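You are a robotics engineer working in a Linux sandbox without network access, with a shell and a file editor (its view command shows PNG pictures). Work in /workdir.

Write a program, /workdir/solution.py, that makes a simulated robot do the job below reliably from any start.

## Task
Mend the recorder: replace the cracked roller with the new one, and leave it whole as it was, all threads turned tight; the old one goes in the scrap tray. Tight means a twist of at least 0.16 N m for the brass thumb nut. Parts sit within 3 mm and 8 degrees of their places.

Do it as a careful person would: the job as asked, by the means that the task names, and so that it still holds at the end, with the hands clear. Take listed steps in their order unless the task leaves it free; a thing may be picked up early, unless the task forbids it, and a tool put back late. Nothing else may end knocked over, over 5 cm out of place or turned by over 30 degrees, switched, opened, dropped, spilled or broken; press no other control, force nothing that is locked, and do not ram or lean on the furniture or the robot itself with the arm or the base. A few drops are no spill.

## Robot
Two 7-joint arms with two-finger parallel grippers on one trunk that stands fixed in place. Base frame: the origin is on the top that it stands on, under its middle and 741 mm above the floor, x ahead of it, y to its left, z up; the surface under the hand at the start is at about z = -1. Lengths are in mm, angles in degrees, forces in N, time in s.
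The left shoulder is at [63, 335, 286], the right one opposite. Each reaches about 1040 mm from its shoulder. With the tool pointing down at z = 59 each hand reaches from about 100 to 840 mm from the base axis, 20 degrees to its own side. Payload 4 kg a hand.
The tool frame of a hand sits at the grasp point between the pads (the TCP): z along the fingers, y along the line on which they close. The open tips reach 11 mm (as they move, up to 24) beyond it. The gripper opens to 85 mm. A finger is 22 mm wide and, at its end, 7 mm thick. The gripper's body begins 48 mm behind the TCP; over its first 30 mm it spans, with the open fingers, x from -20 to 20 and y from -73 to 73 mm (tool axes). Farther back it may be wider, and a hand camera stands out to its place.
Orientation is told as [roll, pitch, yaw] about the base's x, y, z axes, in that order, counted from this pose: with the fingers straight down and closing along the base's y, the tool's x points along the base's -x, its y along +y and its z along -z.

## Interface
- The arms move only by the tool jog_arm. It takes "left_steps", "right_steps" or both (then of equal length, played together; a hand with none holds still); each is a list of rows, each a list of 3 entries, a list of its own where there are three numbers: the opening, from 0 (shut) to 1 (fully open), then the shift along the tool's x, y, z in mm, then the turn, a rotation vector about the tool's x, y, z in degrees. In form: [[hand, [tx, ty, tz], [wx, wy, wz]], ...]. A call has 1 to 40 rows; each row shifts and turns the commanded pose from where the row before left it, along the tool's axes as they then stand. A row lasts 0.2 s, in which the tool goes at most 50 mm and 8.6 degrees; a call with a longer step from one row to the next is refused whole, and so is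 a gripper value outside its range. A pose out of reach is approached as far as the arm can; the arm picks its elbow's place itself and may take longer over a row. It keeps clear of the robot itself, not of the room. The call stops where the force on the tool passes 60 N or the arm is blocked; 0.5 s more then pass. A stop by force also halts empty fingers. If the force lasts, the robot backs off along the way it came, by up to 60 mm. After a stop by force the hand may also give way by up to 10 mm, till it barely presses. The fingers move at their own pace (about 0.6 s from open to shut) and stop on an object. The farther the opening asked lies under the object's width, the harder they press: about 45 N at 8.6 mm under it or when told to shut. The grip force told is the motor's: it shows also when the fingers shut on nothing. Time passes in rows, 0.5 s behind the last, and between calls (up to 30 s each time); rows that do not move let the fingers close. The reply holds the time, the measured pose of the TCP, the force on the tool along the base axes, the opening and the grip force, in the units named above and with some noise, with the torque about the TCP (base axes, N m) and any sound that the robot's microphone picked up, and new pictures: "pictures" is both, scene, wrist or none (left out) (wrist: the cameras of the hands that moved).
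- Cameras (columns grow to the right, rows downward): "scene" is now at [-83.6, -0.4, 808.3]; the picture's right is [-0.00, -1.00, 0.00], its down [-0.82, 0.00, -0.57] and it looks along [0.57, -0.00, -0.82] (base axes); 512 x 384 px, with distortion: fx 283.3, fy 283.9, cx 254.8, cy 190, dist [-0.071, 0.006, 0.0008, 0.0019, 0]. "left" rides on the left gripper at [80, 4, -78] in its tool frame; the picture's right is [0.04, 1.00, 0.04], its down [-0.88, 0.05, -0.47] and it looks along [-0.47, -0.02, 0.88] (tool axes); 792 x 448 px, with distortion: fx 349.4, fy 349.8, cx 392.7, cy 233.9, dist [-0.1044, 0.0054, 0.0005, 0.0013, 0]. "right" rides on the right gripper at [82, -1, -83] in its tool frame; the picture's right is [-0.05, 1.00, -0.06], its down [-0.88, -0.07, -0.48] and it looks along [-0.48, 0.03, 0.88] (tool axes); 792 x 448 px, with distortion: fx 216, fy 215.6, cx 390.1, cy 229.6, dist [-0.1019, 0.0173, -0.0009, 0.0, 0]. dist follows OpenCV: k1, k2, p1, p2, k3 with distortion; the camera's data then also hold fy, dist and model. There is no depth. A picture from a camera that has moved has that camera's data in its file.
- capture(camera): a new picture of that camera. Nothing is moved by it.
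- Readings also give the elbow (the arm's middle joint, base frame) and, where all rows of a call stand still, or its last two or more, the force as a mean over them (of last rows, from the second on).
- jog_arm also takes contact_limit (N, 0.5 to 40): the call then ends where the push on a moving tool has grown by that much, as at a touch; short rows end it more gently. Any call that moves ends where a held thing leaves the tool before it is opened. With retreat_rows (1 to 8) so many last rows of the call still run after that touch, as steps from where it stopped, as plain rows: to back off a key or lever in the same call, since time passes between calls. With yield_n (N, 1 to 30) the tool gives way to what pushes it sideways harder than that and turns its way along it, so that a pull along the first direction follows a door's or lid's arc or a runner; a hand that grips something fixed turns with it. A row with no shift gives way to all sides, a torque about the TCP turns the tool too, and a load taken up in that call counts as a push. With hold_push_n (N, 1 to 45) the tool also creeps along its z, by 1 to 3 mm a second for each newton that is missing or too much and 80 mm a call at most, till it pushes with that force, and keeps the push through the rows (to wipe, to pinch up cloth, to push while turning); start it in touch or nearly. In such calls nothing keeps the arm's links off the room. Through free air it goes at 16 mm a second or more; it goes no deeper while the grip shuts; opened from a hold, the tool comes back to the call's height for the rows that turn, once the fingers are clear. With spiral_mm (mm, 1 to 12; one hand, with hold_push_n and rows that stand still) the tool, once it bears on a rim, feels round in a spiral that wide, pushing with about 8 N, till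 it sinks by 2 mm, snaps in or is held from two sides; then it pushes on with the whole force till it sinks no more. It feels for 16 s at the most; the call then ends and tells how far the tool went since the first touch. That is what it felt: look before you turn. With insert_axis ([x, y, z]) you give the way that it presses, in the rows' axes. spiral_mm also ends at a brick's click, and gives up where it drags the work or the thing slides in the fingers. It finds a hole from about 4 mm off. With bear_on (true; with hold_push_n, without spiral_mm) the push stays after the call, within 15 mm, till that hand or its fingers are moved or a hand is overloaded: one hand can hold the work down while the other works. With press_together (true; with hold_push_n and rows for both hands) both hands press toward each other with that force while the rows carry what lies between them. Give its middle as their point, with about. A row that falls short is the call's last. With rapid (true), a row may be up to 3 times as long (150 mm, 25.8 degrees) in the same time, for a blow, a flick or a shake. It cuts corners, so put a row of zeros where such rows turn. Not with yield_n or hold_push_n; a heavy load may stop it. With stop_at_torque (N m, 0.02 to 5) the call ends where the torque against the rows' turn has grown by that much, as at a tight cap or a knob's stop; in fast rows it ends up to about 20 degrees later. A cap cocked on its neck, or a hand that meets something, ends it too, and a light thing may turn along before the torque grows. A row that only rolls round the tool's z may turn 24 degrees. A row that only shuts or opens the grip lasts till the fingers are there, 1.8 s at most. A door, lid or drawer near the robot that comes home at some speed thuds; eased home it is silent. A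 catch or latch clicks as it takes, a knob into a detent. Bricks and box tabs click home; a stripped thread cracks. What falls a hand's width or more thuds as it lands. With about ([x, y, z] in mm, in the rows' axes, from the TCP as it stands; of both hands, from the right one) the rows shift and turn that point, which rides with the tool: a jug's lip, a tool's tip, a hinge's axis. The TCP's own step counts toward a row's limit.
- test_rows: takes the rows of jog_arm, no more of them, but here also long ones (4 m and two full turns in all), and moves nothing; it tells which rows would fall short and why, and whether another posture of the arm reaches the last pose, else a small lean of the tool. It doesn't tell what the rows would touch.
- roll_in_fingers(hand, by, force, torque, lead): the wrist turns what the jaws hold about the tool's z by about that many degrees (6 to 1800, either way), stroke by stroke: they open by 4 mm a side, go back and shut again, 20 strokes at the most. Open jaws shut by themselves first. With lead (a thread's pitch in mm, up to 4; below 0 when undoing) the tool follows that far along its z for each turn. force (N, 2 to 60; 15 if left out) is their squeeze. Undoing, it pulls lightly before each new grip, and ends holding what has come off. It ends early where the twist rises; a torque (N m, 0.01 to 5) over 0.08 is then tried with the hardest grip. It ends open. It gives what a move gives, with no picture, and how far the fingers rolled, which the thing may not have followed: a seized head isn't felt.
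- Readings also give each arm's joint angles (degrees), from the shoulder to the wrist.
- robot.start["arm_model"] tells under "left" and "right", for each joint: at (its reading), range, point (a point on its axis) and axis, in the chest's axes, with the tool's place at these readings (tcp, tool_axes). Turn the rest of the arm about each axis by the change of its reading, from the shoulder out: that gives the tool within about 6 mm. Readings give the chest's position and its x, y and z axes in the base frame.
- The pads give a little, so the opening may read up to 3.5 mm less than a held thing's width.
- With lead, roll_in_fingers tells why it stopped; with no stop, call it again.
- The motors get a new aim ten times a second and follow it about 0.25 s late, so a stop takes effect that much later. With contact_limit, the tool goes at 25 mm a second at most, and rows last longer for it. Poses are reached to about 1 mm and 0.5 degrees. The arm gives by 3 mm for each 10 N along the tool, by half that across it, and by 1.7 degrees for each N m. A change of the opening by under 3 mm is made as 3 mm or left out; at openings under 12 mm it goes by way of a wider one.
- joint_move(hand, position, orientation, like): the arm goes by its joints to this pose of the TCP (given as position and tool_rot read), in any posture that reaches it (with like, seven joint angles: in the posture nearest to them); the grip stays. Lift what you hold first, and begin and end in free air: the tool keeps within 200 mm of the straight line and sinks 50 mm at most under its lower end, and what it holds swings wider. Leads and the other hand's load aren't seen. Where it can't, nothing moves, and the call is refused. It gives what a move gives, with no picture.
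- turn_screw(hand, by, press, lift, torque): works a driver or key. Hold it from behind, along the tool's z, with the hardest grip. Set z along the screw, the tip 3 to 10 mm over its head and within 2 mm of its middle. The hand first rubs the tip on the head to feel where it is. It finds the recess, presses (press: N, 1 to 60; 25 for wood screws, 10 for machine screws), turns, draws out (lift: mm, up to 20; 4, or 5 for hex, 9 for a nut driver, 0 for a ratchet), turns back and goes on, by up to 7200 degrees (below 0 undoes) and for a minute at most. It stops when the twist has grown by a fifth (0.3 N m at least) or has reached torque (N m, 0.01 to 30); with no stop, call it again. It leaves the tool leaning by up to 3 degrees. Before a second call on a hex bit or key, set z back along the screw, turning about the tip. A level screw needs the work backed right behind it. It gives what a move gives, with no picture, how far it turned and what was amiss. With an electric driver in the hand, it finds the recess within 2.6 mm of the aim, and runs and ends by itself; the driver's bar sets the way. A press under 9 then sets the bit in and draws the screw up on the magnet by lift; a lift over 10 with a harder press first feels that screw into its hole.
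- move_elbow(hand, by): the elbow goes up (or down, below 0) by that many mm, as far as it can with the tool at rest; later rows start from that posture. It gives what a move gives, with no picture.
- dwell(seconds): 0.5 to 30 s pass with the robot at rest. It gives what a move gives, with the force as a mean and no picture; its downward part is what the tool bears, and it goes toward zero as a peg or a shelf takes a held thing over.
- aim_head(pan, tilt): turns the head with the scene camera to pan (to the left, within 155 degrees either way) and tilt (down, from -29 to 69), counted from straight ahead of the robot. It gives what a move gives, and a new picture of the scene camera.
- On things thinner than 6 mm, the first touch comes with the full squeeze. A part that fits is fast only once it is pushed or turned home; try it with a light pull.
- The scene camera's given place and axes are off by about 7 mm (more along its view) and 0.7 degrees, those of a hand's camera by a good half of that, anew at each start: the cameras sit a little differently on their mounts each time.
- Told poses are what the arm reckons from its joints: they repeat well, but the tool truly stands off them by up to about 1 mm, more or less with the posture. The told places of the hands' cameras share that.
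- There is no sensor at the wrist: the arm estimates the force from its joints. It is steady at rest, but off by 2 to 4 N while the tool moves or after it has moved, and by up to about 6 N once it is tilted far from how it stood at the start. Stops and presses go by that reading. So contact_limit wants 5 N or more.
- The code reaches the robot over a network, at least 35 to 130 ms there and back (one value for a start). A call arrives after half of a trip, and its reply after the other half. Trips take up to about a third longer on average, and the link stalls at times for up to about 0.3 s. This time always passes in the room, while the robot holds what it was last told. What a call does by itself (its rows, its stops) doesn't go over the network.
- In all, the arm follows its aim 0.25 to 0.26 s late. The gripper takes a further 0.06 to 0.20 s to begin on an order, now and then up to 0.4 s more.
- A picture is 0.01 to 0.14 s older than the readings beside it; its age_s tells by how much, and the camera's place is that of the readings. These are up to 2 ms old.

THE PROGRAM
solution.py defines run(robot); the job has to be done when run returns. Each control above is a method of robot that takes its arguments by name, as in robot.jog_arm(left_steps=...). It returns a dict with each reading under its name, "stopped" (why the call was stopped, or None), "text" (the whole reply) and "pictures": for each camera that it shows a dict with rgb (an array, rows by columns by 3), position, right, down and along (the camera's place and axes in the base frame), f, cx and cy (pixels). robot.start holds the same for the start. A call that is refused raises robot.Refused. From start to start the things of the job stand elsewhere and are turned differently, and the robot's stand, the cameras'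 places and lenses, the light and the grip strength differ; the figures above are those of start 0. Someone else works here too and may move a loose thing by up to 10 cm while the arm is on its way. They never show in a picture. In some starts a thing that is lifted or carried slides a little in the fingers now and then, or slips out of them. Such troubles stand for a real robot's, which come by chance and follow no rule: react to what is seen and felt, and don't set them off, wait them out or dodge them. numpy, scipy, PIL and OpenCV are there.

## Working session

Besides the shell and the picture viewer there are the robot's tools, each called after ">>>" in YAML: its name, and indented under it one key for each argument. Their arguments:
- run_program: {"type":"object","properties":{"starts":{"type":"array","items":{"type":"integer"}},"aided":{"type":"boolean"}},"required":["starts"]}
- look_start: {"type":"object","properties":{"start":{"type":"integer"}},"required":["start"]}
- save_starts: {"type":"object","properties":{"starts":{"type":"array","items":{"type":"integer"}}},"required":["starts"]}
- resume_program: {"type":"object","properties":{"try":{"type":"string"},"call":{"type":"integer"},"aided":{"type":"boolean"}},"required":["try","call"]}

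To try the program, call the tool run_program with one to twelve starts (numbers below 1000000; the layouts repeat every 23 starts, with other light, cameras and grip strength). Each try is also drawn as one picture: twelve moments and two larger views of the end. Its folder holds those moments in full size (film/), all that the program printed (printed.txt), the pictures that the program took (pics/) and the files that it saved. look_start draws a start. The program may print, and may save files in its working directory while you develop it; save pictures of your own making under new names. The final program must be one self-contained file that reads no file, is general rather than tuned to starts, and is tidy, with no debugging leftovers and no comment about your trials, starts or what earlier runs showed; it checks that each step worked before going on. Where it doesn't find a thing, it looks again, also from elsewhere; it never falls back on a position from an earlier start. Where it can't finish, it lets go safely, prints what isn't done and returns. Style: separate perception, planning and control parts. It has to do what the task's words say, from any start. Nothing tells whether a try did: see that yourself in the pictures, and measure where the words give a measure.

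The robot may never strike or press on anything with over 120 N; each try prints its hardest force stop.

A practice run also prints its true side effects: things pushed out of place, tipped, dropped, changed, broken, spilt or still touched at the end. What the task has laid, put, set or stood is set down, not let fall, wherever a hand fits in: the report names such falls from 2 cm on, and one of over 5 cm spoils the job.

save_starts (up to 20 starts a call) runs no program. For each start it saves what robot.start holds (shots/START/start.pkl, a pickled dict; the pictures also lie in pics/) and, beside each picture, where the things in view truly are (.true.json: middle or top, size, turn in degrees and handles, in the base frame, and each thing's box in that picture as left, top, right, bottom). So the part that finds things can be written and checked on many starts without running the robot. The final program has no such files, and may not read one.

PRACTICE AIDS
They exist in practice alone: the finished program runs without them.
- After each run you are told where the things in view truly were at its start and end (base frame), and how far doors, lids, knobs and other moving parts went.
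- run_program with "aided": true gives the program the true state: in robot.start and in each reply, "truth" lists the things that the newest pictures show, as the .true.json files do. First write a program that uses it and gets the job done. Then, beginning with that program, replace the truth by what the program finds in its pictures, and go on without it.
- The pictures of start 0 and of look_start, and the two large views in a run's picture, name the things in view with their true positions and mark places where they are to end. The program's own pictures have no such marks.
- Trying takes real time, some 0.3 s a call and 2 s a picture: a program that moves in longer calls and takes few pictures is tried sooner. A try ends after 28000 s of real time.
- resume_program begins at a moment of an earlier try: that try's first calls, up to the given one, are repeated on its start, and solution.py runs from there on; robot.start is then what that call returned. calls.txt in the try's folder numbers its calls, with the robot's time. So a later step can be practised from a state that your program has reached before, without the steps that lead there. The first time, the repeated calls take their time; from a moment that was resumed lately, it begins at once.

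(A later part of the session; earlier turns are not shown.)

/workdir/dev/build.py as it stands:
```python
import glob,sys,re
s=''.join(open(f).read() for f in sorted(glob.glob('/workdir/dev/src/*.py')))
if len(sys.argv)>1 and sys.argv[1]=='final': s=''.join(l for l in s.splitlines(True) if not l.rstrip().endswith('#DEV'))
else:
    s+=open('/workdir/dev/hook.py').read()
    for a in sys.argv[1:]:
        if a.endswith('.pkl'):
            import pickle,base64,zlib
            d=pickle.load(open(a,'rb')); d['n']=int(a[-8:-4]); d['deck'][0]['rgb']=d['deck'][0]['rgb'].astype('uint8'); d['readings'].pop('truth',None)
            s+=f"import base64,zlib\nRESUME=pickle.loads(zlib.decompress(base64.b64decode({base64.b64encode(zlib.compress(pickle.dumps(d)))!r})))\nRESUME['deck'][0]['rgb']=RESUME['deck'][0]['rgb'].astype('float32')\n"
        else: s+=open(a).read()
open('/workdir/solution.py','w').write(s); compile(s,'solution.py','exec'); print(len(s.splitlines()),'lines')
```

```bash
cd /workdir && wc -l dev/src/* && cat dev/src/e_job.py
```

```text
  145 dev/src/a_head.py
  399 dev/src/b_perception.py
  329 dev/src/c_planning.py
  169 dev/src/d_control.py
  592 dev/src/e_job.py
 1634 total
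class Worker:
    """Both hands at the bench: finds things, and takes and sets down parts."""

    # Yaw from the recorder's, height, and slopes ahead and aside of the views that set up a hand's camera.
    COVER_VIEWS = [(70, 150, 0.25, -0.3), (20, 150, 0.25, 0.4), (20, 145, 0.25, -0.4), (65, 145, 0.7, 0.0),
                   (110, 145, 0.6, 0.0), (160, 145, 0.25, 0.4), (160, 150, 0.25, -0.4), (110, 145, 0.25, 0.3)]
    # The points around the recorder, as u and v, over which a thing is looked for.
    ROUND = [(-230, -30), (-130, 100), (60, 100), (0, -30), (230, -30), (-370, 0), (370, 0), (-190, -130), (190, -130),
             (-310, -100)]

    def __init__(self, robot):
        self.robot = robot
        readings = dict(robot.start)
        self.hands = self.left, self.right = [Hand(robot, side, readings) for side in ("left", "right")]
        self.bench = self.first_deck = None
        self.attempt = 0  # at the present step

    # Getting about

    def other(self, hand):
        return self.right if hand is self.left else self.left

    def hand_for(self, point, goal=None):
        """The hand for work at a point: one that also reaches the goal, if there is one, else the nearer."""
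        def merit(hand):
            able = [self.bench.can_work(hand.arm, each) for each in (point, goal) if each is not None]
            return all(able), hand.arm.spare_reach(point)
        return max(self.hands, key=merit)

    def hand_at(self, point):
        """The hand for fine work at a point: the left one, by which the recorder is measured, if it reaches."""
        return self.left if self.bench.can_work(self.left.arm, point) else self.hand_for(point)

    def travel(self, hand, pose):
        """Takes the hand to a pose: straight if that way is clear, else over the top of everything."""
        self.other(hand).withdraw()
        shift, turn = pose.position - hand.position, hand.turn_to(*pose)
        way = [Pose(hand.position + k * shift, hand.attitude + k * turn) for k in np.linspace(0, 1, 25)]
        if hand.load or self.bench.rooms(way, hand.opening).min() < 10 or np.linalg.norm(shift) > 120:
            hand.rise_to(self.bench.safe_z)
            hand.move(*pose.raised(max(self.bench.safe_z - pose.position[2], 0)))
        if np.linalg.norm(pose.position - hand.position) > 2 or max(abs(hand.turn_to(*pose))) > 2:
            hand.move(*pose)

    def look_from(self, hand, pose):
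        self.travel(hand, pose)
        return hand.look()

    # Finding the recorder

    def spot_recorder(self):
        area = Grid(Frame([550, 0, 90]), 550, 300, 4)
        for aim in (None, (0, 45), (25, 50), (-25, 50)):
            reply = self.robot.aim_head(pan=aim[0], tilt=aim[1]) if aim else self.robot.capture(camera="scene")
            if recorder := find_recorder(View(reply["pictures"]["scene"]), area):
                return recorder
        raise Trouble("the recorder is not to be seen")

    def feel_cover(self):
        """Places the recorder by a look at its cover and a touch on it; gives that view."""
        bench, hand = self.bench, self.left
        for turn, height in ((105, 220), (75, 200), (120, 240)):
            view = self.look_from(hand, hand.arm.viewpoint(bench.recorder.origin, bench.recorder.yaw + turn, height))
            if (corners := find_stripes(view, bench.recorder, 55, 9)) is not None:
                break
        else:
            raise Setback("the head cover is not to be seen")
        middle, yaw = corners.mean(0), bearing(corners[2] - corners[0])
        hand.grip(0)
        self.travel(hand, Pose(middle + 50 * UP, (0, 0, yaw + 90)))
        if not hand.feel_to(middle[2], 1.0):
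            raise Setback("the head cover is not to be felt")
        bench.recorder = Frame(at_height(middle, hand.z - tip_length(0)), yaw, bench.scale)
        hand.rise_to(bench.safe_z)
        return view

    def view_cover(self, hand):
        recorder = self.bench.recorder
        hand.grip(FULL_OPENING)
        poses = [hand.arm.viewpoint(recorder.origin, recorder.yaw + turn, *place) for turn, *place in self.COVER_VIEWS]
        return [self.look_from(hand, pose) for pose in poses if hand.arm.reaches(pose)]

    def view_deck(self):
        recorder = self.bench.recorder
        return self.look_from(self.left, self.left.arm.viewpoint(recorder.at(0, 15, DECK_W), recorder.yaw + 100, 185))

    def get_bearings(self):
        """Finds the recorder, sets up both hand cameras on its cover and maps the mat on either side of it."""
        left, right = self.hands
        self.free_hands()
        self.bench = Bench(self.spot_recorder())
        views = [self.feel_cover(), *self.view_cover(left)]
        mount, recorder, agreeing = calibrate(views, self.bench.recorder, [20, 20, 0.05, 5, 0.1])
        DEV.frame('recorder', recorder, mount, agreeing)  #DEV
        if agreeing < 5:
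            raise Setback("the views of the head cover do not agree")
        left.mount, self.bench = mount, Bench(recorder)
        self.first_deck = self.view_deck(), recorder
        self.map_mat(left)
        right.mount, seen, _ = calibrate(self.view_cover(right), recorder, [0.7, 0.7, 0.05, 0.3, 0.002])
        right.bias = right.bias + seen.origin - recorder.origin
        DEV.frame('right', seen, right.mount, _)  #DEV
        self.map_mat(right)

    def check_recorder(self):
        """Measures anew where the recorder stands."""
        for _ in range(5):
            guess = self.bench.recorder
            found = follow_recorder(self.view_deck(), guess, *self.first_deck)
            rough = found or self.spot_recorder()
            self.bench.recorder = Frame(at_height(rough.origin, guess.origin[2]), rough.yaw, guess.scale)
            DEV.follow(found, guess)  #DEV
            if found and level_distance(found.origin, guess.origin) < 2:
                return
        raise Trouble("the recorder cannot be placed again")

    # Finding loose things

    def survey(self, hand, *points):
        """Views of the table around each of these points, as far as the hand can get them."""
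        poses = [hand.arm.overview(at_height(point, self.bench.mat_z), 290) for point in points]
        hand.rise_to(self.bench.safe_z)
        hand.grip(FULL_OPENING)
        return [self.look_from(hand, pose) for pose in poses if pose]

    def map_mat(self, hand):
        """Notes the bare places of the mat on this hand's side of the recorder."""
        bench, side = self.bench, hand.arm.sign
        beside_case = (abs(bench.mat.u - 190 * side) < 40) & (abs(bench.mat.v) < 60)
        for view in self.survey(hand, bench.recorder.at(240 * side, -30)):
            bench.bare |= find_mat(view, bench.mat, beside_case) & (side * bench.mat.u > 130)

    def view_twice(self, point):
        """Two views of the table around a point, from places side by side, or None. Notes the wooden block in them."""
        bench, hand = self.bench, self.hand_for(point)
        around = Frame(at_height(point, bench.mat_z + BLOCK_HEIGHT), hand.arm.easy_yaw(point), bench.scale)
        views = self.survey(hand, around.at(20, -40), around.at(20, 40))
        if len(views) < 2:
            return None
        clearness, block = find_oblong(views, around, 130, BLOCK_HALF, WOOD_COLOUR)
        if clearness > 0.55:
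            bench.block = block
        DEV.slabs(bench)  #DEV
        return views

    def round_of_table(self):
        return [self.bench.recorder.at(u, v) for u, v in self.ROUND]

    def find_tray(self):
        """Looks where the tray is now, till it is seen from straight above; gives those views."""
        bench = self.bench
        for point in ([bench.tray.origin] if bench.tray else []) + self.round_of_table():
            for _ in range(3):
                views, rim = self.view_twice(point), Frame(at_height(point, bench.mat_z + TRAY_HEIGHT))
                clearness, tray = find_oblong(views, rim, 170, TRAY_HALF, TRAY_COLOUR) if views else (0.0, None)
                DEV.p('tray', round(clearness, 2), tray and round(level_distance(tray.origin, point)))  #DEV
                if clearness < 0.28:
                    break
                if clearness > 0.4 and level_distance(tray.origin, point) < 30:
                    bench.tray = tray
                    DEV.slabs(bench)  #DEV
                    return views
                point = tray.origin
        raise Trouble("the scrap tray is nowhere to be seen")

    def sightings(self, views, part, near, radius, levels):
        """The frames of what may be a loose part, with its middle near a point and at one of these levels."""
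        bench = self.bench
        tops = [bench.recorder.moved_to(at_height(near, z + part.height / 2)) for z in levels]
        if part is COVER:
            found = filter(None, (find_cover(views, top, radius, 87) for top in tops[1::3]))
            return (top.moved_to(top.at(0, 0, -part.height / 2)) for top in found)
        grids = [Grid(top, radius, radius, 1.5) for top in tops]
        return find_parts(views, part, grids, partial(bench.may_lie_at, part))

    def inspect(self, hand, part, guess):
        """Measures a loose part from close by and notes its place; tells whether it is there."""
        bench = self.bench
        for poses in plan_close_views(bench, hand.arm, part, guess, self.attempt):
            hand.grip(bench.opening(part))
            views = [self.look_from(hand, pose) for pose in poses]
            place = next(self.sightings(views, part, guess.origin, 30, guess.origin[2] + np.array([-6, 0, 6])), None)
            DEV.found('close', part, place, guess.origin)  #DEV
            if place:
                break
        else:
            return False
        if part in NUTS and abs(place.tilt - 90) < 30:  # from the side, its two ends look alike
            place = place.toward(guess.axes[2])
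        bench.note_loose(part, place)
        if bench.stands_on_mat(part):  # the mat's height is better known than the depth that the views give
            top, eye = place.origin + bench.scale * part.height / 2 * UP, views[0].position
            top = eye + (top - eye) * (bench.mat_z + bench.scale * part.height - eye[2]) / (top[2] - eye[2])
            tilt = 180 * (place.tilt > 90)
            bench.note_loose(part, Frame(at_height(top, bench.standing_z(part)), place.yaw, bench.scale, tilt))
        return True

    def search(self, part, points):
        """Looks for a loose part around each point in turn and notes its place; tells whether it was found."""
        levels = np.arange(self.bench.level(TABLE_W), self.bench.level(15), 6) + part.height / 2
        for point in points:
            if views := self.view_twice(point):
                DEV.found('search', part, None, point)  #DEV
                for guess in self.sightings(views, part, point, 160, levels):
                    DEV.found(' lead', part, guess, point)  #DEV
                    if self.inspect(self.hand_for(guess.origin), part, guess):
                        return True
        return False

    def feel_rise(self, part):
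        """How far above its seat a part stands on its post, by a touch on its top; None if it is not there."""
        bench = self.bench
        top = bench.seat(part).at(0, 0, part.height / 2)
        hand, pose = self.hand_at(top), Pose(top + tip_length(10) * UP, (0, 0, bench.recorder.yaw + 90))
        self.travel(hand, pose.raised(part.lift + 4))
        hand.grip(10)
        hand.settle(*pose.raised(part.lift))
        touched = hand.feel_to(pose.position[2] + 7, 4) or hand.feel_to(pose.position[2] - 9)
        rise = hand.z - pose.position[2]
        hand.shift(part.lift * UP, 8)
        DEV.felt(part, touched, rise, bench)  #DEV
        return rise if touched and rise > -2.5 else None

    def locate(self, part):
        """Finds out where a part has got to: near its last place, on its post, or anywhere on the table."""
        bench = self.bench
        near = bench.place(part).origin
        points = [near, *sorted(self.round_of_table(), key=partial(level_distance, near))]
        seen = self.search(part, points[:self.attempt])
        if not seen or level_distance(bench.place(part).origin, bench.seat(part).origin) < 3:
            if (rise := self.feel_rise(part)) is not None:
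                bench.note_fitted(part, max(rise, 0.0))
            elif not (seen or self.search(part, points[self.attempt:])):
                raise Trouble(f"the {part.name} is nowhere to be seen")

    # Handling parts

    def take_hold(self, hand, part):
        """Comes down over a part and shuts on it."""
        bench = self.bench
        plan = seat_grasp(bench, part) if part in bench.fitted else plan_grasp(bench, hand.arm, part, bench.loose[part])
        if plan is None:
            raise Setback("the fingers cannot get at it")
        grasp, opening = plan
        hand.grip(opening)
        above = grasp.raised(part.half_height(bench.place(part).tilt) + 10)
        self.travel(hand, above.raised(12))
        hand.settle(*above)
        shortfall = hand.z - grasp.position[2] + 1 if hand.feel_to(grasp.position[2], 3) else 0
        blocked = shortfall > 3.5
        if not blocked:
            hand.settle(*grasp.raised(shortfall))
        if blocked or not hand.seize(part, bench.place(part)):
            DEV.p('pick failed', blocked, hand.width, hand.position - grasp.position)  #DEV
            bench.missed_grasps.append(grasp)
            self.let_go(hand, part, opening)
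            raise Setback("the fingers did not get hold of it")
        DEV.held('picked', hand)  #DEV

    def lift(self, hand):
        """Lifts the load gently; tells whether it came."""
        if hand.feel_to(hand.z + hand.load.part.lift, 1.5 if hand.load.part in (*NUTS, CAP) else 4):
            return False
        self.bench.forget(hand.load.part)
        return True

    def let_go(self, hand, part, opening=None):
        hand.load = None
        hand.grip(opening or self.bench.opening(part))
        hand.shift((part.height / 2 + 18) * UP, 8)

    def pick_up(self, hand, part):
        """Takes a part from where it is; tells whether it sits squarely in the fingers."""
        if part in self.bench.loose and not self.inspect(hand, part, self.bench.loose[part]):
            raise Setback("it is not where it was")
        stood = part in self.bench.fitted or self.bench.stands_on_mat(part)
        self.take_hold(hand, part)
        if not self.lift(hand):
            raise Setback("it sticks")
        return stood and abs(hand.load.lean) < 2 and np.linalg.norm(hand.load.offset - grasp_offset(part)) < 2.5

    def set_down(self, hand, ground, pose):
        """Stands the load on a point of the ground, by touch."""
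        bench, part, z = self.bench, hand.load.part, pose.position[2]
        self.travel(hand, pose.raised(32))
        touched = hand.feel_to(z + 6, 5) or hand.feel_to(z - 15)
        DEV.p('set down', part.name, bench.recorder.to_local(ground)[:2], np.round(pose.attitude), touched, hand.position - pose.position)  #DEV
        if not touched or hand.z > z + 4 + part.height / 5:
            bench.bare[bench.mat_around(ground, 20)] = False
            raise Setback("the ground is not where it should be")
        _, pitch, yaw = pose.attitude
        tilt = 90 * round((hand.load.lean + pitch) / 90)
        bench.note_loose(part, Frame(ground + bench.scale * part.half_height(tilt) * UP, yaw, bench.scale, tilt))
        self.let_go(hand, part)

    def park(self, hand, goal=None):
        """Sets the load down on the mat, where a hand can take it that reaches its goal, or else its seat."""
        goal = self.bench.seat(hand.load.part).origin if goal is None else goal
        next_hand = hand if self.bench.can_work(hand.arm, goal) else self.other(hand)
        plan = plan_parking(self.bench, hand.arm, hand.load, next_hand.arm)
        if plan is None:
            raise Trouble(f"there is no free place for the {hand.load.part.name}")
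        self.set_down(hand, *plan)

    def fetch(self, part, goal):
        """Gets a part squarely into a hand that reaches the goal, and gives that hand."""
        for _ in range(5):
            spot = self.bench.place(part).origin
            hand = self.hand_for(spot, goal)
            if self.pick_up(hand, part) and self.bench.can_work(hand.arm, goal):
                return hand
            self.park(hand, goal)
        raise Setback("it cannot be set upright")

    def free_hands(self):
        """Sets down what the hands hold and takes them out of the way."""
        for hand in self.hands:
            if hand.load and self.lift(hand):
                self.park(hand)
            elif hand.load:
                self.let_go(hand, hand.load.part)
        for hand in self.hands:
            hand.withdraw()


# ======================================================================================================================
# The job
# ======================================================================================================================

class Repair(Worker):
    """The steps of the repair. Each checks its result, and can begin again from wherever its part has got to."""

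    def find_supplies(self):
        self.find_tray()
        if not self.search(NEW_ROLLER, self.round_of_table()):
            raise Trouble("the new roller is nowhere to be seen")

    def take_off(self, part):
        """Gets a part that nothing holds off the recorder."""
        spot = self.bench.place(part).origin
        if spot[2] > self.bench.level(DECK_W) - 25:
            self.pick_up(hand := self.hand_at(spot), part)
            self.park(hand)

    def turn_nut(self, hand, nut, angle, squeeze, **options):
        """Takes a new hold on a nut, with the wrist wound up for a full stroke, and turns it."""
        bench = self.bench
        (position, _), opening = seat_grasp(bench, nut)
        hand.grip(opening)
        hand.roll(-hand.turn_to(position, (0, 0, hand.arm.easy_yaw(position) + np.sign(angle) * STROKE / 2))[2])
        hand.settle(position, (0, 0, hand.attitude[2]))
        if not hand.seize(nut, bench.place(nut), squeeze):
            self.let_go(hand, nut)
            raise Setback("it is not on its stud")
        hand.roll(angle, **options)
        bench.note_fitted(nut, float(np.clip(bench.fitted[nut] - THREAD_PITCH * angle / 360, 0, THREAD_LENGTH)))

    def unscrew(self, nut):
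        if nut not in self.bench.fitted:
            return self.take_off(nut)
        hand = self.hand_at(self.bench.seat(nut).origin)
        self.take_hold(hand, nut)
        for count in range(20):
            self.turn_nut(hand, nut, -STROKE, FIRM if 0 < count < 10 else HARD)
            if self.bench.fitted[nut] == THREAD_LENGTH and self.lift(hand):
                DEV.p('off after', count + 1)  #DEV
                self.park(hand)
                return hand.withdraw()
        raise Setback("it does not come off")

    @contextmanager
    def holding_down(self, hand):
        """Keeps the recorder down with this hand's fingertips on the deck, beside the spindle."""
        recorder, side = self.bench.recorder, hand.arm.sign
        outward = side * heading(recorder.yaw)
        hold = Pose.bringing(tip_length(0) * UP, recorder.at(CAP.seat[0] + 32 * side, 29, DECK_W),
                             (25 * side, 0, recorder.yaw + 90))
        hand.grip(0)
        hand.repose(hold.position + 130 * UP + 100 * outward, hold.attitude)
        relief = np.zeros(3)
        try:
            hand.move(*hold.raised(65))
            hand.move(*hold.raised(20), step=10)
            hand.zero_force()
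            if not hand.feel_to(hold.position[2] - 8):
                raise Setback("the deck is not to be felt")
            relief = hand.bear(33)
            yield
        finally:
            hand.shift(relief, 8)
            hand.rise_to(self.bench.safe_z)
            hand.shift(60 * UP + 100 * outward)
            hand.withdraw()

    def pull_off(self, cap):
        """Pulls the cap off with the arm slanted, for strength, while the other hand holds the recorder down."""
        bench = self.bench
        if cap not in bench.fitted:
            return self.take_off(cap)
        hand = max(self.hands, key=lambda each: each.arm.spare_reach(bench.seat(cap).at(8, 0)))
        attitude = (0, 42, bench.recorder.yaw + 90 - 90 * hand.arm.sign)
        grasp = Pose.bringing([-4.3, 0, 19.8], bench.place(cap).origin, attitude)
        self.other(hand).withdraw()
        hand.grip(bench.opening(cap))
        hand.rise_to(bench.safe_z + 60)
        hand.repose(*grasp.raised(130), elbow_out=True)
        hand.move(*grasp.raised(45))
        hand.set_elbow(500)
        hand.settle(*grasp.raised(35))
        if hand.feel_to(grasp.position[2], 4):
            raise Setback("something is in the way")
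        hand.settle(*grasp)
        with self.holding_down(self.other(hand)):
            hand.zero_force()
            if hand.seize(cap, bench.place(cap), HARD):
                relief = hand.bear(-52)
                DEV.p('pull', hand.side, relief, hand.z - grasp.position[2])  #DEV
                if "pop" not in hand.sounds and hand.z < grasp.position[2] + 5:
                    hand.shift(relief, 8)
                    hand.load = None
        if not hand.load:
            self.let_go(hand, cap)
            raise Setback("it does not come off")
        bench.forget(cap)
        DEV.held('pulled', hand)  #DEV
        hand.rise_to(bench.safe_z + 20)
        hand.set_elbow(700)
        self.park(hand)
        hand.withdraw()

    def scrap(self, roller):
        bench = self.bench
        self.find_tray()
        floor = at_height(bench.tray.origin, bench.mat_z + TRAY_FLOOR)
        hand = self.fetch(roller, floor)
        pose = plan_release(bench, hand.arm, hand.load, floor)
        if pose is None:
            raise Setback("there is no room for the hand at the tray")
        self.set_down(hand, floor, pose)
        place = next(self.sightings(self.find_tray(), roller, floor, 60, floor[2] + np.array([0, 6, 12])), None)
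        DEV.found('in tray', roller, place, floor)  #DEV
        if np.any(abs(bench.tray.to_local((place or bench.place(roller)).origin)[:2]) > TRAY_HALF):
            raise Setback("it is not in the tray")

    def put_on(self, part, rise=0.0):
        """Slides a part down its post till it rests so far above its seat; gives the hand, which still holds it."""
        bench = self.bench
        hand = self.fetch(part, bench.seat(part).origin)
        home = Pose.bringing(hand.load.offset, bench.seat(part, rise).origin, seat_attitude(bench, part))
        z = home.position[2]
        self.travel(hand, home.raised(part.lift - rise + 6))
        hand.settle(*home.raised(part.lift - rise))
        DEV.held('over the post', hand)  #DEV
        bench.note_fitted(part, rise)
        touched = hand.feel_to(z - 12)
        DEV.p('put on', part.name, touched, hand.position - home.position)  #DEV
        if hand.z > z + max(2.2, part.height / 5):
            hand.jog([hand.row()] * 5, hold_push_n=6, spiral_mm=3)
            touched = hand.feel_to(z - 12)
            DEV.p('spiral', part.name, touched, hand.position - home.position)  #DEV
        if not touched or hand.z > z + 1 + part.height / 4:
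            raise Setback("it does not go on")
        return hand

    def leave(self, hand, part):
        self.let_go(hand, part)
        hand.withdraw()

    def check_seated(self, part):
        self.check_recorder()
        rise = self.feel_rise(part)
        if rise is None or rise > 2:
            raise Setback("it is not down in its seat")
        self.bench.note_fitted(part, 0.0)

    def fit(self, part):
        self.leave(self.put_on(part), part)
        if part is COVER:  # the small parts sit too snugly in the fingers for their touch-down to mislead
            self.check_seated(part)

    def press_home(self, cap):
        """Presses on the cap with the shut fingers; tells whether it clicked."""
        top = self.bench.place(cap).at(0, 0, cap.height / 2)
        hand, press = self.hand_for(top), Pose(top + tip_length(0) * UP, (0, 0, self.bench.recorder.yaw + 90))
        self.travel(hand, press.raised(15))
        hand.grip(0)
        hand.settle(*press.raised(10))
        hand.zero_force()
        hand.sounds = ""
        if hand.feel_to(press.position[2] - 9) and "snap" not in hand.sounds:
            hand.shift(hand.bear(52), 8)
        hand.shift(15 * UP, 8)
        return "snap" in hand.sounds

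    def press_on(self, cap):
        clicked = False
        if self.bench.fitted.get(cap, np.inf) > 3:
            self.let_go(hand := self.put_on(cap, 1.0), cap)
            clicked = "snap" in hand.sounds
        if not (clicked or self.press_home(cap)):
            self.take_hold(hand := self.hand_at(self.bench.seat(cap).origin), cap)
            if self.lift(hand):
                raise Setback("it does not click on")
        self.free_hands()
        self.check_seated(cap)

    def start_thread(self, nut):
        hand = self.put_on(nut, THREAD_LENGTH)
        for _ in range(2):
            self.turn_nut(hand, nut, STROKE, FIRM, step=12, hold_push_n=5)
        if self.lift(hand):
            raise Setback("its thread does not catch")
        self.leave(hand, nut)

    def screw_on(self, nut):
        """Runs a nut down till the pads slip round it, and grips harder till they do so at a high enough torque."""
        bench, hand = self.bench, self.hand_at(self.bench.seat(nut).origin)
        if bench.fitted.get(nut, THREAD_LENGTH) > THREAD_LENGTH - 1:
            self.start_thread(nut)
            self.check_recorder()
        self.take_hold(hand, nut)
        while bench.fitted[nut] > 0.5:
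            self.turn_nut(hand, nut, STROKE, LIGHT)
        squeeze = LIGHT
        for count in range(10):
            self.turn_nut(hand, nut, STROKE - 80, squeeze)
            torque = np.convolve(hand.torques(28), np.ones(8) / 8, "valid").max()
            hand.grip(bench.opening(nut))
            torque -= hand.torques(12).mean()  # what the open hand reads is the arm's own error
            DEV.p('twist', count, squeeze, round(torque, 3))  #DEV
            if torque > (1.3 if squeeze == HARD else 2) * TIGHT:
                self.leave(hand, nut)
                return self.check_seated(nut)
            if torque > 0.7 * TIGHT or count > 2:
                squeeze = min(1.4 * squeeze, HARD)
        raise Setback("it does not get tight")

    def persist(self, step, *parts):
        """Does a step; after a setback it finds out how things stand and begins that step again."""
        for attempt in range(8):
            self.attempt = attempt
            try:
                if attempt:
                    self.free_hands()
                for part in parts:
                    self.check_recorder()
                    if attempt:
                        self.locate(part)
                return step(*parts)
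            except Slip as slip:
                setback = slip
                self.bench.note_loose(*parts, self.bench.recorder.moved_to(at_height(slip.position, self.bench.mat_z)))
            except (Setback, self.robot.Refused) as error:
                setback = error
            DEV.setback(setback)  #DEV
        raise Trouble(setback)

    def give_up(self):
        """Leaves the hands empty and clear, whatever has happened."""
        with suppress(Trouble, self.robot.Refused):
            self.free_hands()
        for hand in self.hands:
            with suppress(Trouble, self.robot.Refused):
                if hand.load:
                    hand.feel_to(self.bench.level(TABLE_W), 4)
                    self.let_go(hand, hand.load.part)
                hand.withdraw()

    def mend(self):
        steps = [(self.get_bearings,), (self.find_supplies,), *((self.unscrew, nut) for nut in NUTS),
                 (self.take_off, COVER), (self.pull_off, CAP), (self.take_off, SPACER), (self.scrap, OLD_ROLLER),
                 (self.fit, NEW_ROLLER), (self.fit, SPACER), (self.press_on, CAP), (self.fit, COVER),
                 *((self.screw_on, nut) for nut in NUTS), (self.free_hands,)]
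        steps = DEV.resume(self, steps)  #DEV
        try:
            while steps:
                DEV.mark(self, steps)  #DEV
                self.persist(*steps[0])
                steps.pop(0)
        except Trouble as trouble:
            names = [" the ".join([step.__name__.replace("_", " "), *(part.name for part in parts)])
                     for step, *parts in steps]
            print(f"Could not {names[0]}: {trouble}. Not done: {', '.join(names)}.")
            DEV.post_mortem()  #DEV
            self.give_up()
        else:
            print("The new roller is in, the recorder is whole again and the cracked roller is in the scrap tray.")


def run(robot):
    robot = DEV.attach(robot)  #DEV
    Repair(robot).mend()
```

```bash
cd /workdir && python dev/build.py final && wc -l solution.py && awk 'length>120' solution.py | wc -l; grep -n "DEV\|DEBUG\|truth\|open(\|pickle" solution.py; python - <<'E'
import ast,re,collections
src=open('/workdir/solution.py').read()
t=ast.parse(src)
names=collections.Counter(re.findall(r'[A-Za-z_][A-Za-z_0-9]*',re.sub(r'""".*?"""','',re.sub(r'#.*','',src),flags=re.S)))
defs=set()
for n in ast.walk(t):
    if isinstance(n,(ast.FunctionDef,ast.ClassDef)): defs.add(n.name)
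    elif isinstance(n,ast.Name) and isinstance(n.ctx,ast.Store): defs.add(n.id)
    elif isinstance(n,ast.Attribute) and isinstance(n.ctx,ast.Store): defs.add(n.attr)
    elif isinstance(n,ast.alias): defs.add((n.asname or n.name).split('.')[0])
    elif isinstance(n,ast.arg): defs.add(n.arg)
print([d for d in defs if names[d]<2])
E
cp solution.py dev/final_v2.py; sed -n 1,150p solution.py
```

```text
1599 lines
1599 solution.py
0
['run']
"""Replaces the cracked roller of a reel tape recorder. Lengths are in mm, angles in degrees, forces in N."""

from contextlib import contextmanager, suppress
from functools import partial
from itertools import product
from operator import itemgetter
from typing import NamedTuple

import cv2
import numpy as np
from scipy.ndimage import minimum_filter, uniform_filter, uniform_filter1d
from scipy.optimize import least_squares
from scipy.spatial.transform import Rotation

UP = np.array([0.0, 0.0, 1.0])


def heading(angle):
    """The level unit vector at this angle from the base's x."""
    return np.array([np.cos(np.radians(angle)), np.sin(np.radians(angle)), 0.0])


def bearing(vector):
    return np.degrees(np.arctan2(vector[1], vector[0]))


def wrap(angle):
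    return (angle + 180.0) % 360.0 - 180.0


def at_height(point, z):
    return np.array([point[0], point[1], z], float)


def level_distance(a, b):
    return float(np.hypot(a[0] - b[0], a[1] - b[1]))


def tool_axes(attitude):
    """The tool's axes, as columns, at this [roll, pitch, yaw]."""
    return Rotation.from_euler("xyz", attitude, degrees=True).as_matrix() @ np.diag([-1.0, 1.0, -1.0])


class Frame:
    """A frame on a thing: u along its yaw, v a quarter turn clockwise from that, w up. A tilt leans w toward u."""

    def __init__(self, origin, yaw=90.0, scale=1.0, tilt=0.0):
        self.origin, self.yaw, self.scale, self.tilt = np.array(origin, float), float(yaw), float(scale), float(tilt)
        cos, sin, _ = heading(tilt)
        self.axes = np.array([cos * heading(yaw) - sin * UP, heading(yaw - 90), sin * heading(yaw) + cos * UP])

    @classmethod
    def along(cls, origin, axis, scale):
        """The frame whose w runs along this axis."""
        return cls(origin, bearing(axis), scale, bearing([axis[2], np.hypot(*axis[:2])]))

    def moved_to(self, origin):
        return Frame(origin, self.yaw, self.scale, self.tilt)

    def toward(self, direction):
        """This frame, overturned if need be, so that its w has the sense of a direction."""
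        return Frame.along(self.origin, np.copysign(1, self.axes[2] @ direction) * self.axes[2], self.scale)

    def to_base(self, local):
        return self.origin + self.scale * np.asarray(local, float) @ self.axes

    def to_local(self, point):
        return (np.asarray(point, float) - self.origin) @ self.axes.T / self.scale

    def at(self, u, v, w=0.0):
        return self.to_base([u, v, w])


class Grid:
    """A raster over a frame's plane; columns run along u and rows along v."""

    def __init__(self, frame, half_u, half_v, step):
        self.frame, self.step = frame, step
        self.half = np.round(np.array([half_u, half_v]) / step).astype(int)
        self.u, self.v = np.meshgrid(*(step * np.arange(-n, n + 1.0) for n in self.half))

    def points(self):
        return self.frame.to_base(np.dstack([self.u, self.v, np.zeros_like(self.u)]))

    def point(self, pixel):
        return self.frame.at(*((np.asarray(pixel, float) - self.half) * self.step))

    def pixels(self, points):
        return self.frame.to_local(points)[..., :2] / self.step + self.half


class Part(NamedTuple):
    """A part of the recorder. Measures are in mm at scale 1, places in the recorder's frame."""
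    name: str
    radius: float
    height: float
    seat: tuple  # its middle when it is fitted
    post: float  # the top of the spindle or stud that it goes on
    colour: tuple = None
    hub_colour: tuple = None
    glare: tuple = None  # its colour where it mirrors the lamp
    stretch: float = 0.0  # by how much each end lies beyond the radius

    def half_height(self, tilt):
        cos, sin, _ = abs(heading(tilt))
        return cos * self.height / 2 + sin * self.radius

    @property
    def lift(self):
        """How far it has to rise from its seat to be well clear of its post."""
        return self.post - self.seat[2] + self.height / 2 + 5


# The recorder's frame lies in the middle of the cover's top: u toward the keys, v away from the reels.
BRASS, RED, WHITE = (150, 108, 32), (165, 42, 38), (200, 192, 183)
LEFT_NUT = Part("left nut", 10.9, 12.0, (52.4, 0.0, 6.2), 9.3, BRASS, BRASS, (255, 250, 170))
RIGHT_NUT = LEFT_NUT._replace(name="right nut", seat=(-52.4, 0.0, 6.2))
COVER = Part("cover", 22.5, 39.4, (0.0, 0.0, -19.7), 9.3, stretch=47.0)
CAP = Part("cap", 9.3, 10.1, (17.2, 1.8, -10.9), -10.4, RED, RED)
SPACER = Part("spacer", 7.3, 7.5, (17.2, 1.8, -19.8), -10.4, WHITE, WHITE)
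OLD_ROLLER = Part("cracked roller", 11.2, 11.2, (17.2, 1.8, -29.1), -10.4, (140, 92, 62), (88, 72, 48))
NEW_ROLLER = OLD_ROLLER._replace(name="new roller", colour=(43, 38, 38), hub_colour=(160, 120, 62))
NUTS = (LEFT_NUT, RIGHT_NUT)
HUB_RADIUS, BORE_RADIUS, COLLAR_HEIGHT = 5.7, 3.0, 3.0
THREAD_PITCH, THREAD_LENGTH = 0.75, 5.0
TIGHT = 0.16  # N m

USUAL_SCALE = 1.025
TABLE_W, MAT_W, DECK_W = -120.5, -109.7, -39.4
BODY_V, LEAFLET_V = -56.0, -220.0
STRIPE_END, STRIPE_PITCH = 35.75, 7.5
STRIPE_CORNERS = np.array([[a * STRIPE_END, b * 1.5 * STRIPE_PITCH, 0] for a in (-1, 1) for b in (-1, 1)])
DECK_MARKS = np.array([[-111.0, 15.0, -37.0], [111.0, 15.0, -32.0]])  # the meter and the keys
KEYS, KEYS_HALF = (104.0, 15.0, -29.0), (25.0, 15.0)
TRAY_HALF, TRAY_HEIGHT, TRAY_FLOOR = (49.0, 40.0), 22.0, 4.0
BLOCK_HALF, BLOCK_HEIGHT, PIN_HEIGHT = (22.5, 22.5), 6.0, 14.0
TRAY_COLOUR, WOOD_COLOUR = (185, 135, 42), (195, 140, 88)

FULL_OPENING, FINGER_HALF = 85.0, 11.0
LIGHT, FIRM, HARD = 3.5, 5.0, 12.0  # grips, as how far the opening lies under the width of the thing
STROKE = 280.0  # how far the wrist turns a nut in one hold
PITCH_RANGE = (-25.0, 55.0)  # within which the hand stays clear of the ground
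CIRCLE = np.array([heading(angle) for angle in np.arange(0, 360, 11.25)])


# ======================================================================================================================
# Perception
# ======================================================================================================================

class View:
```

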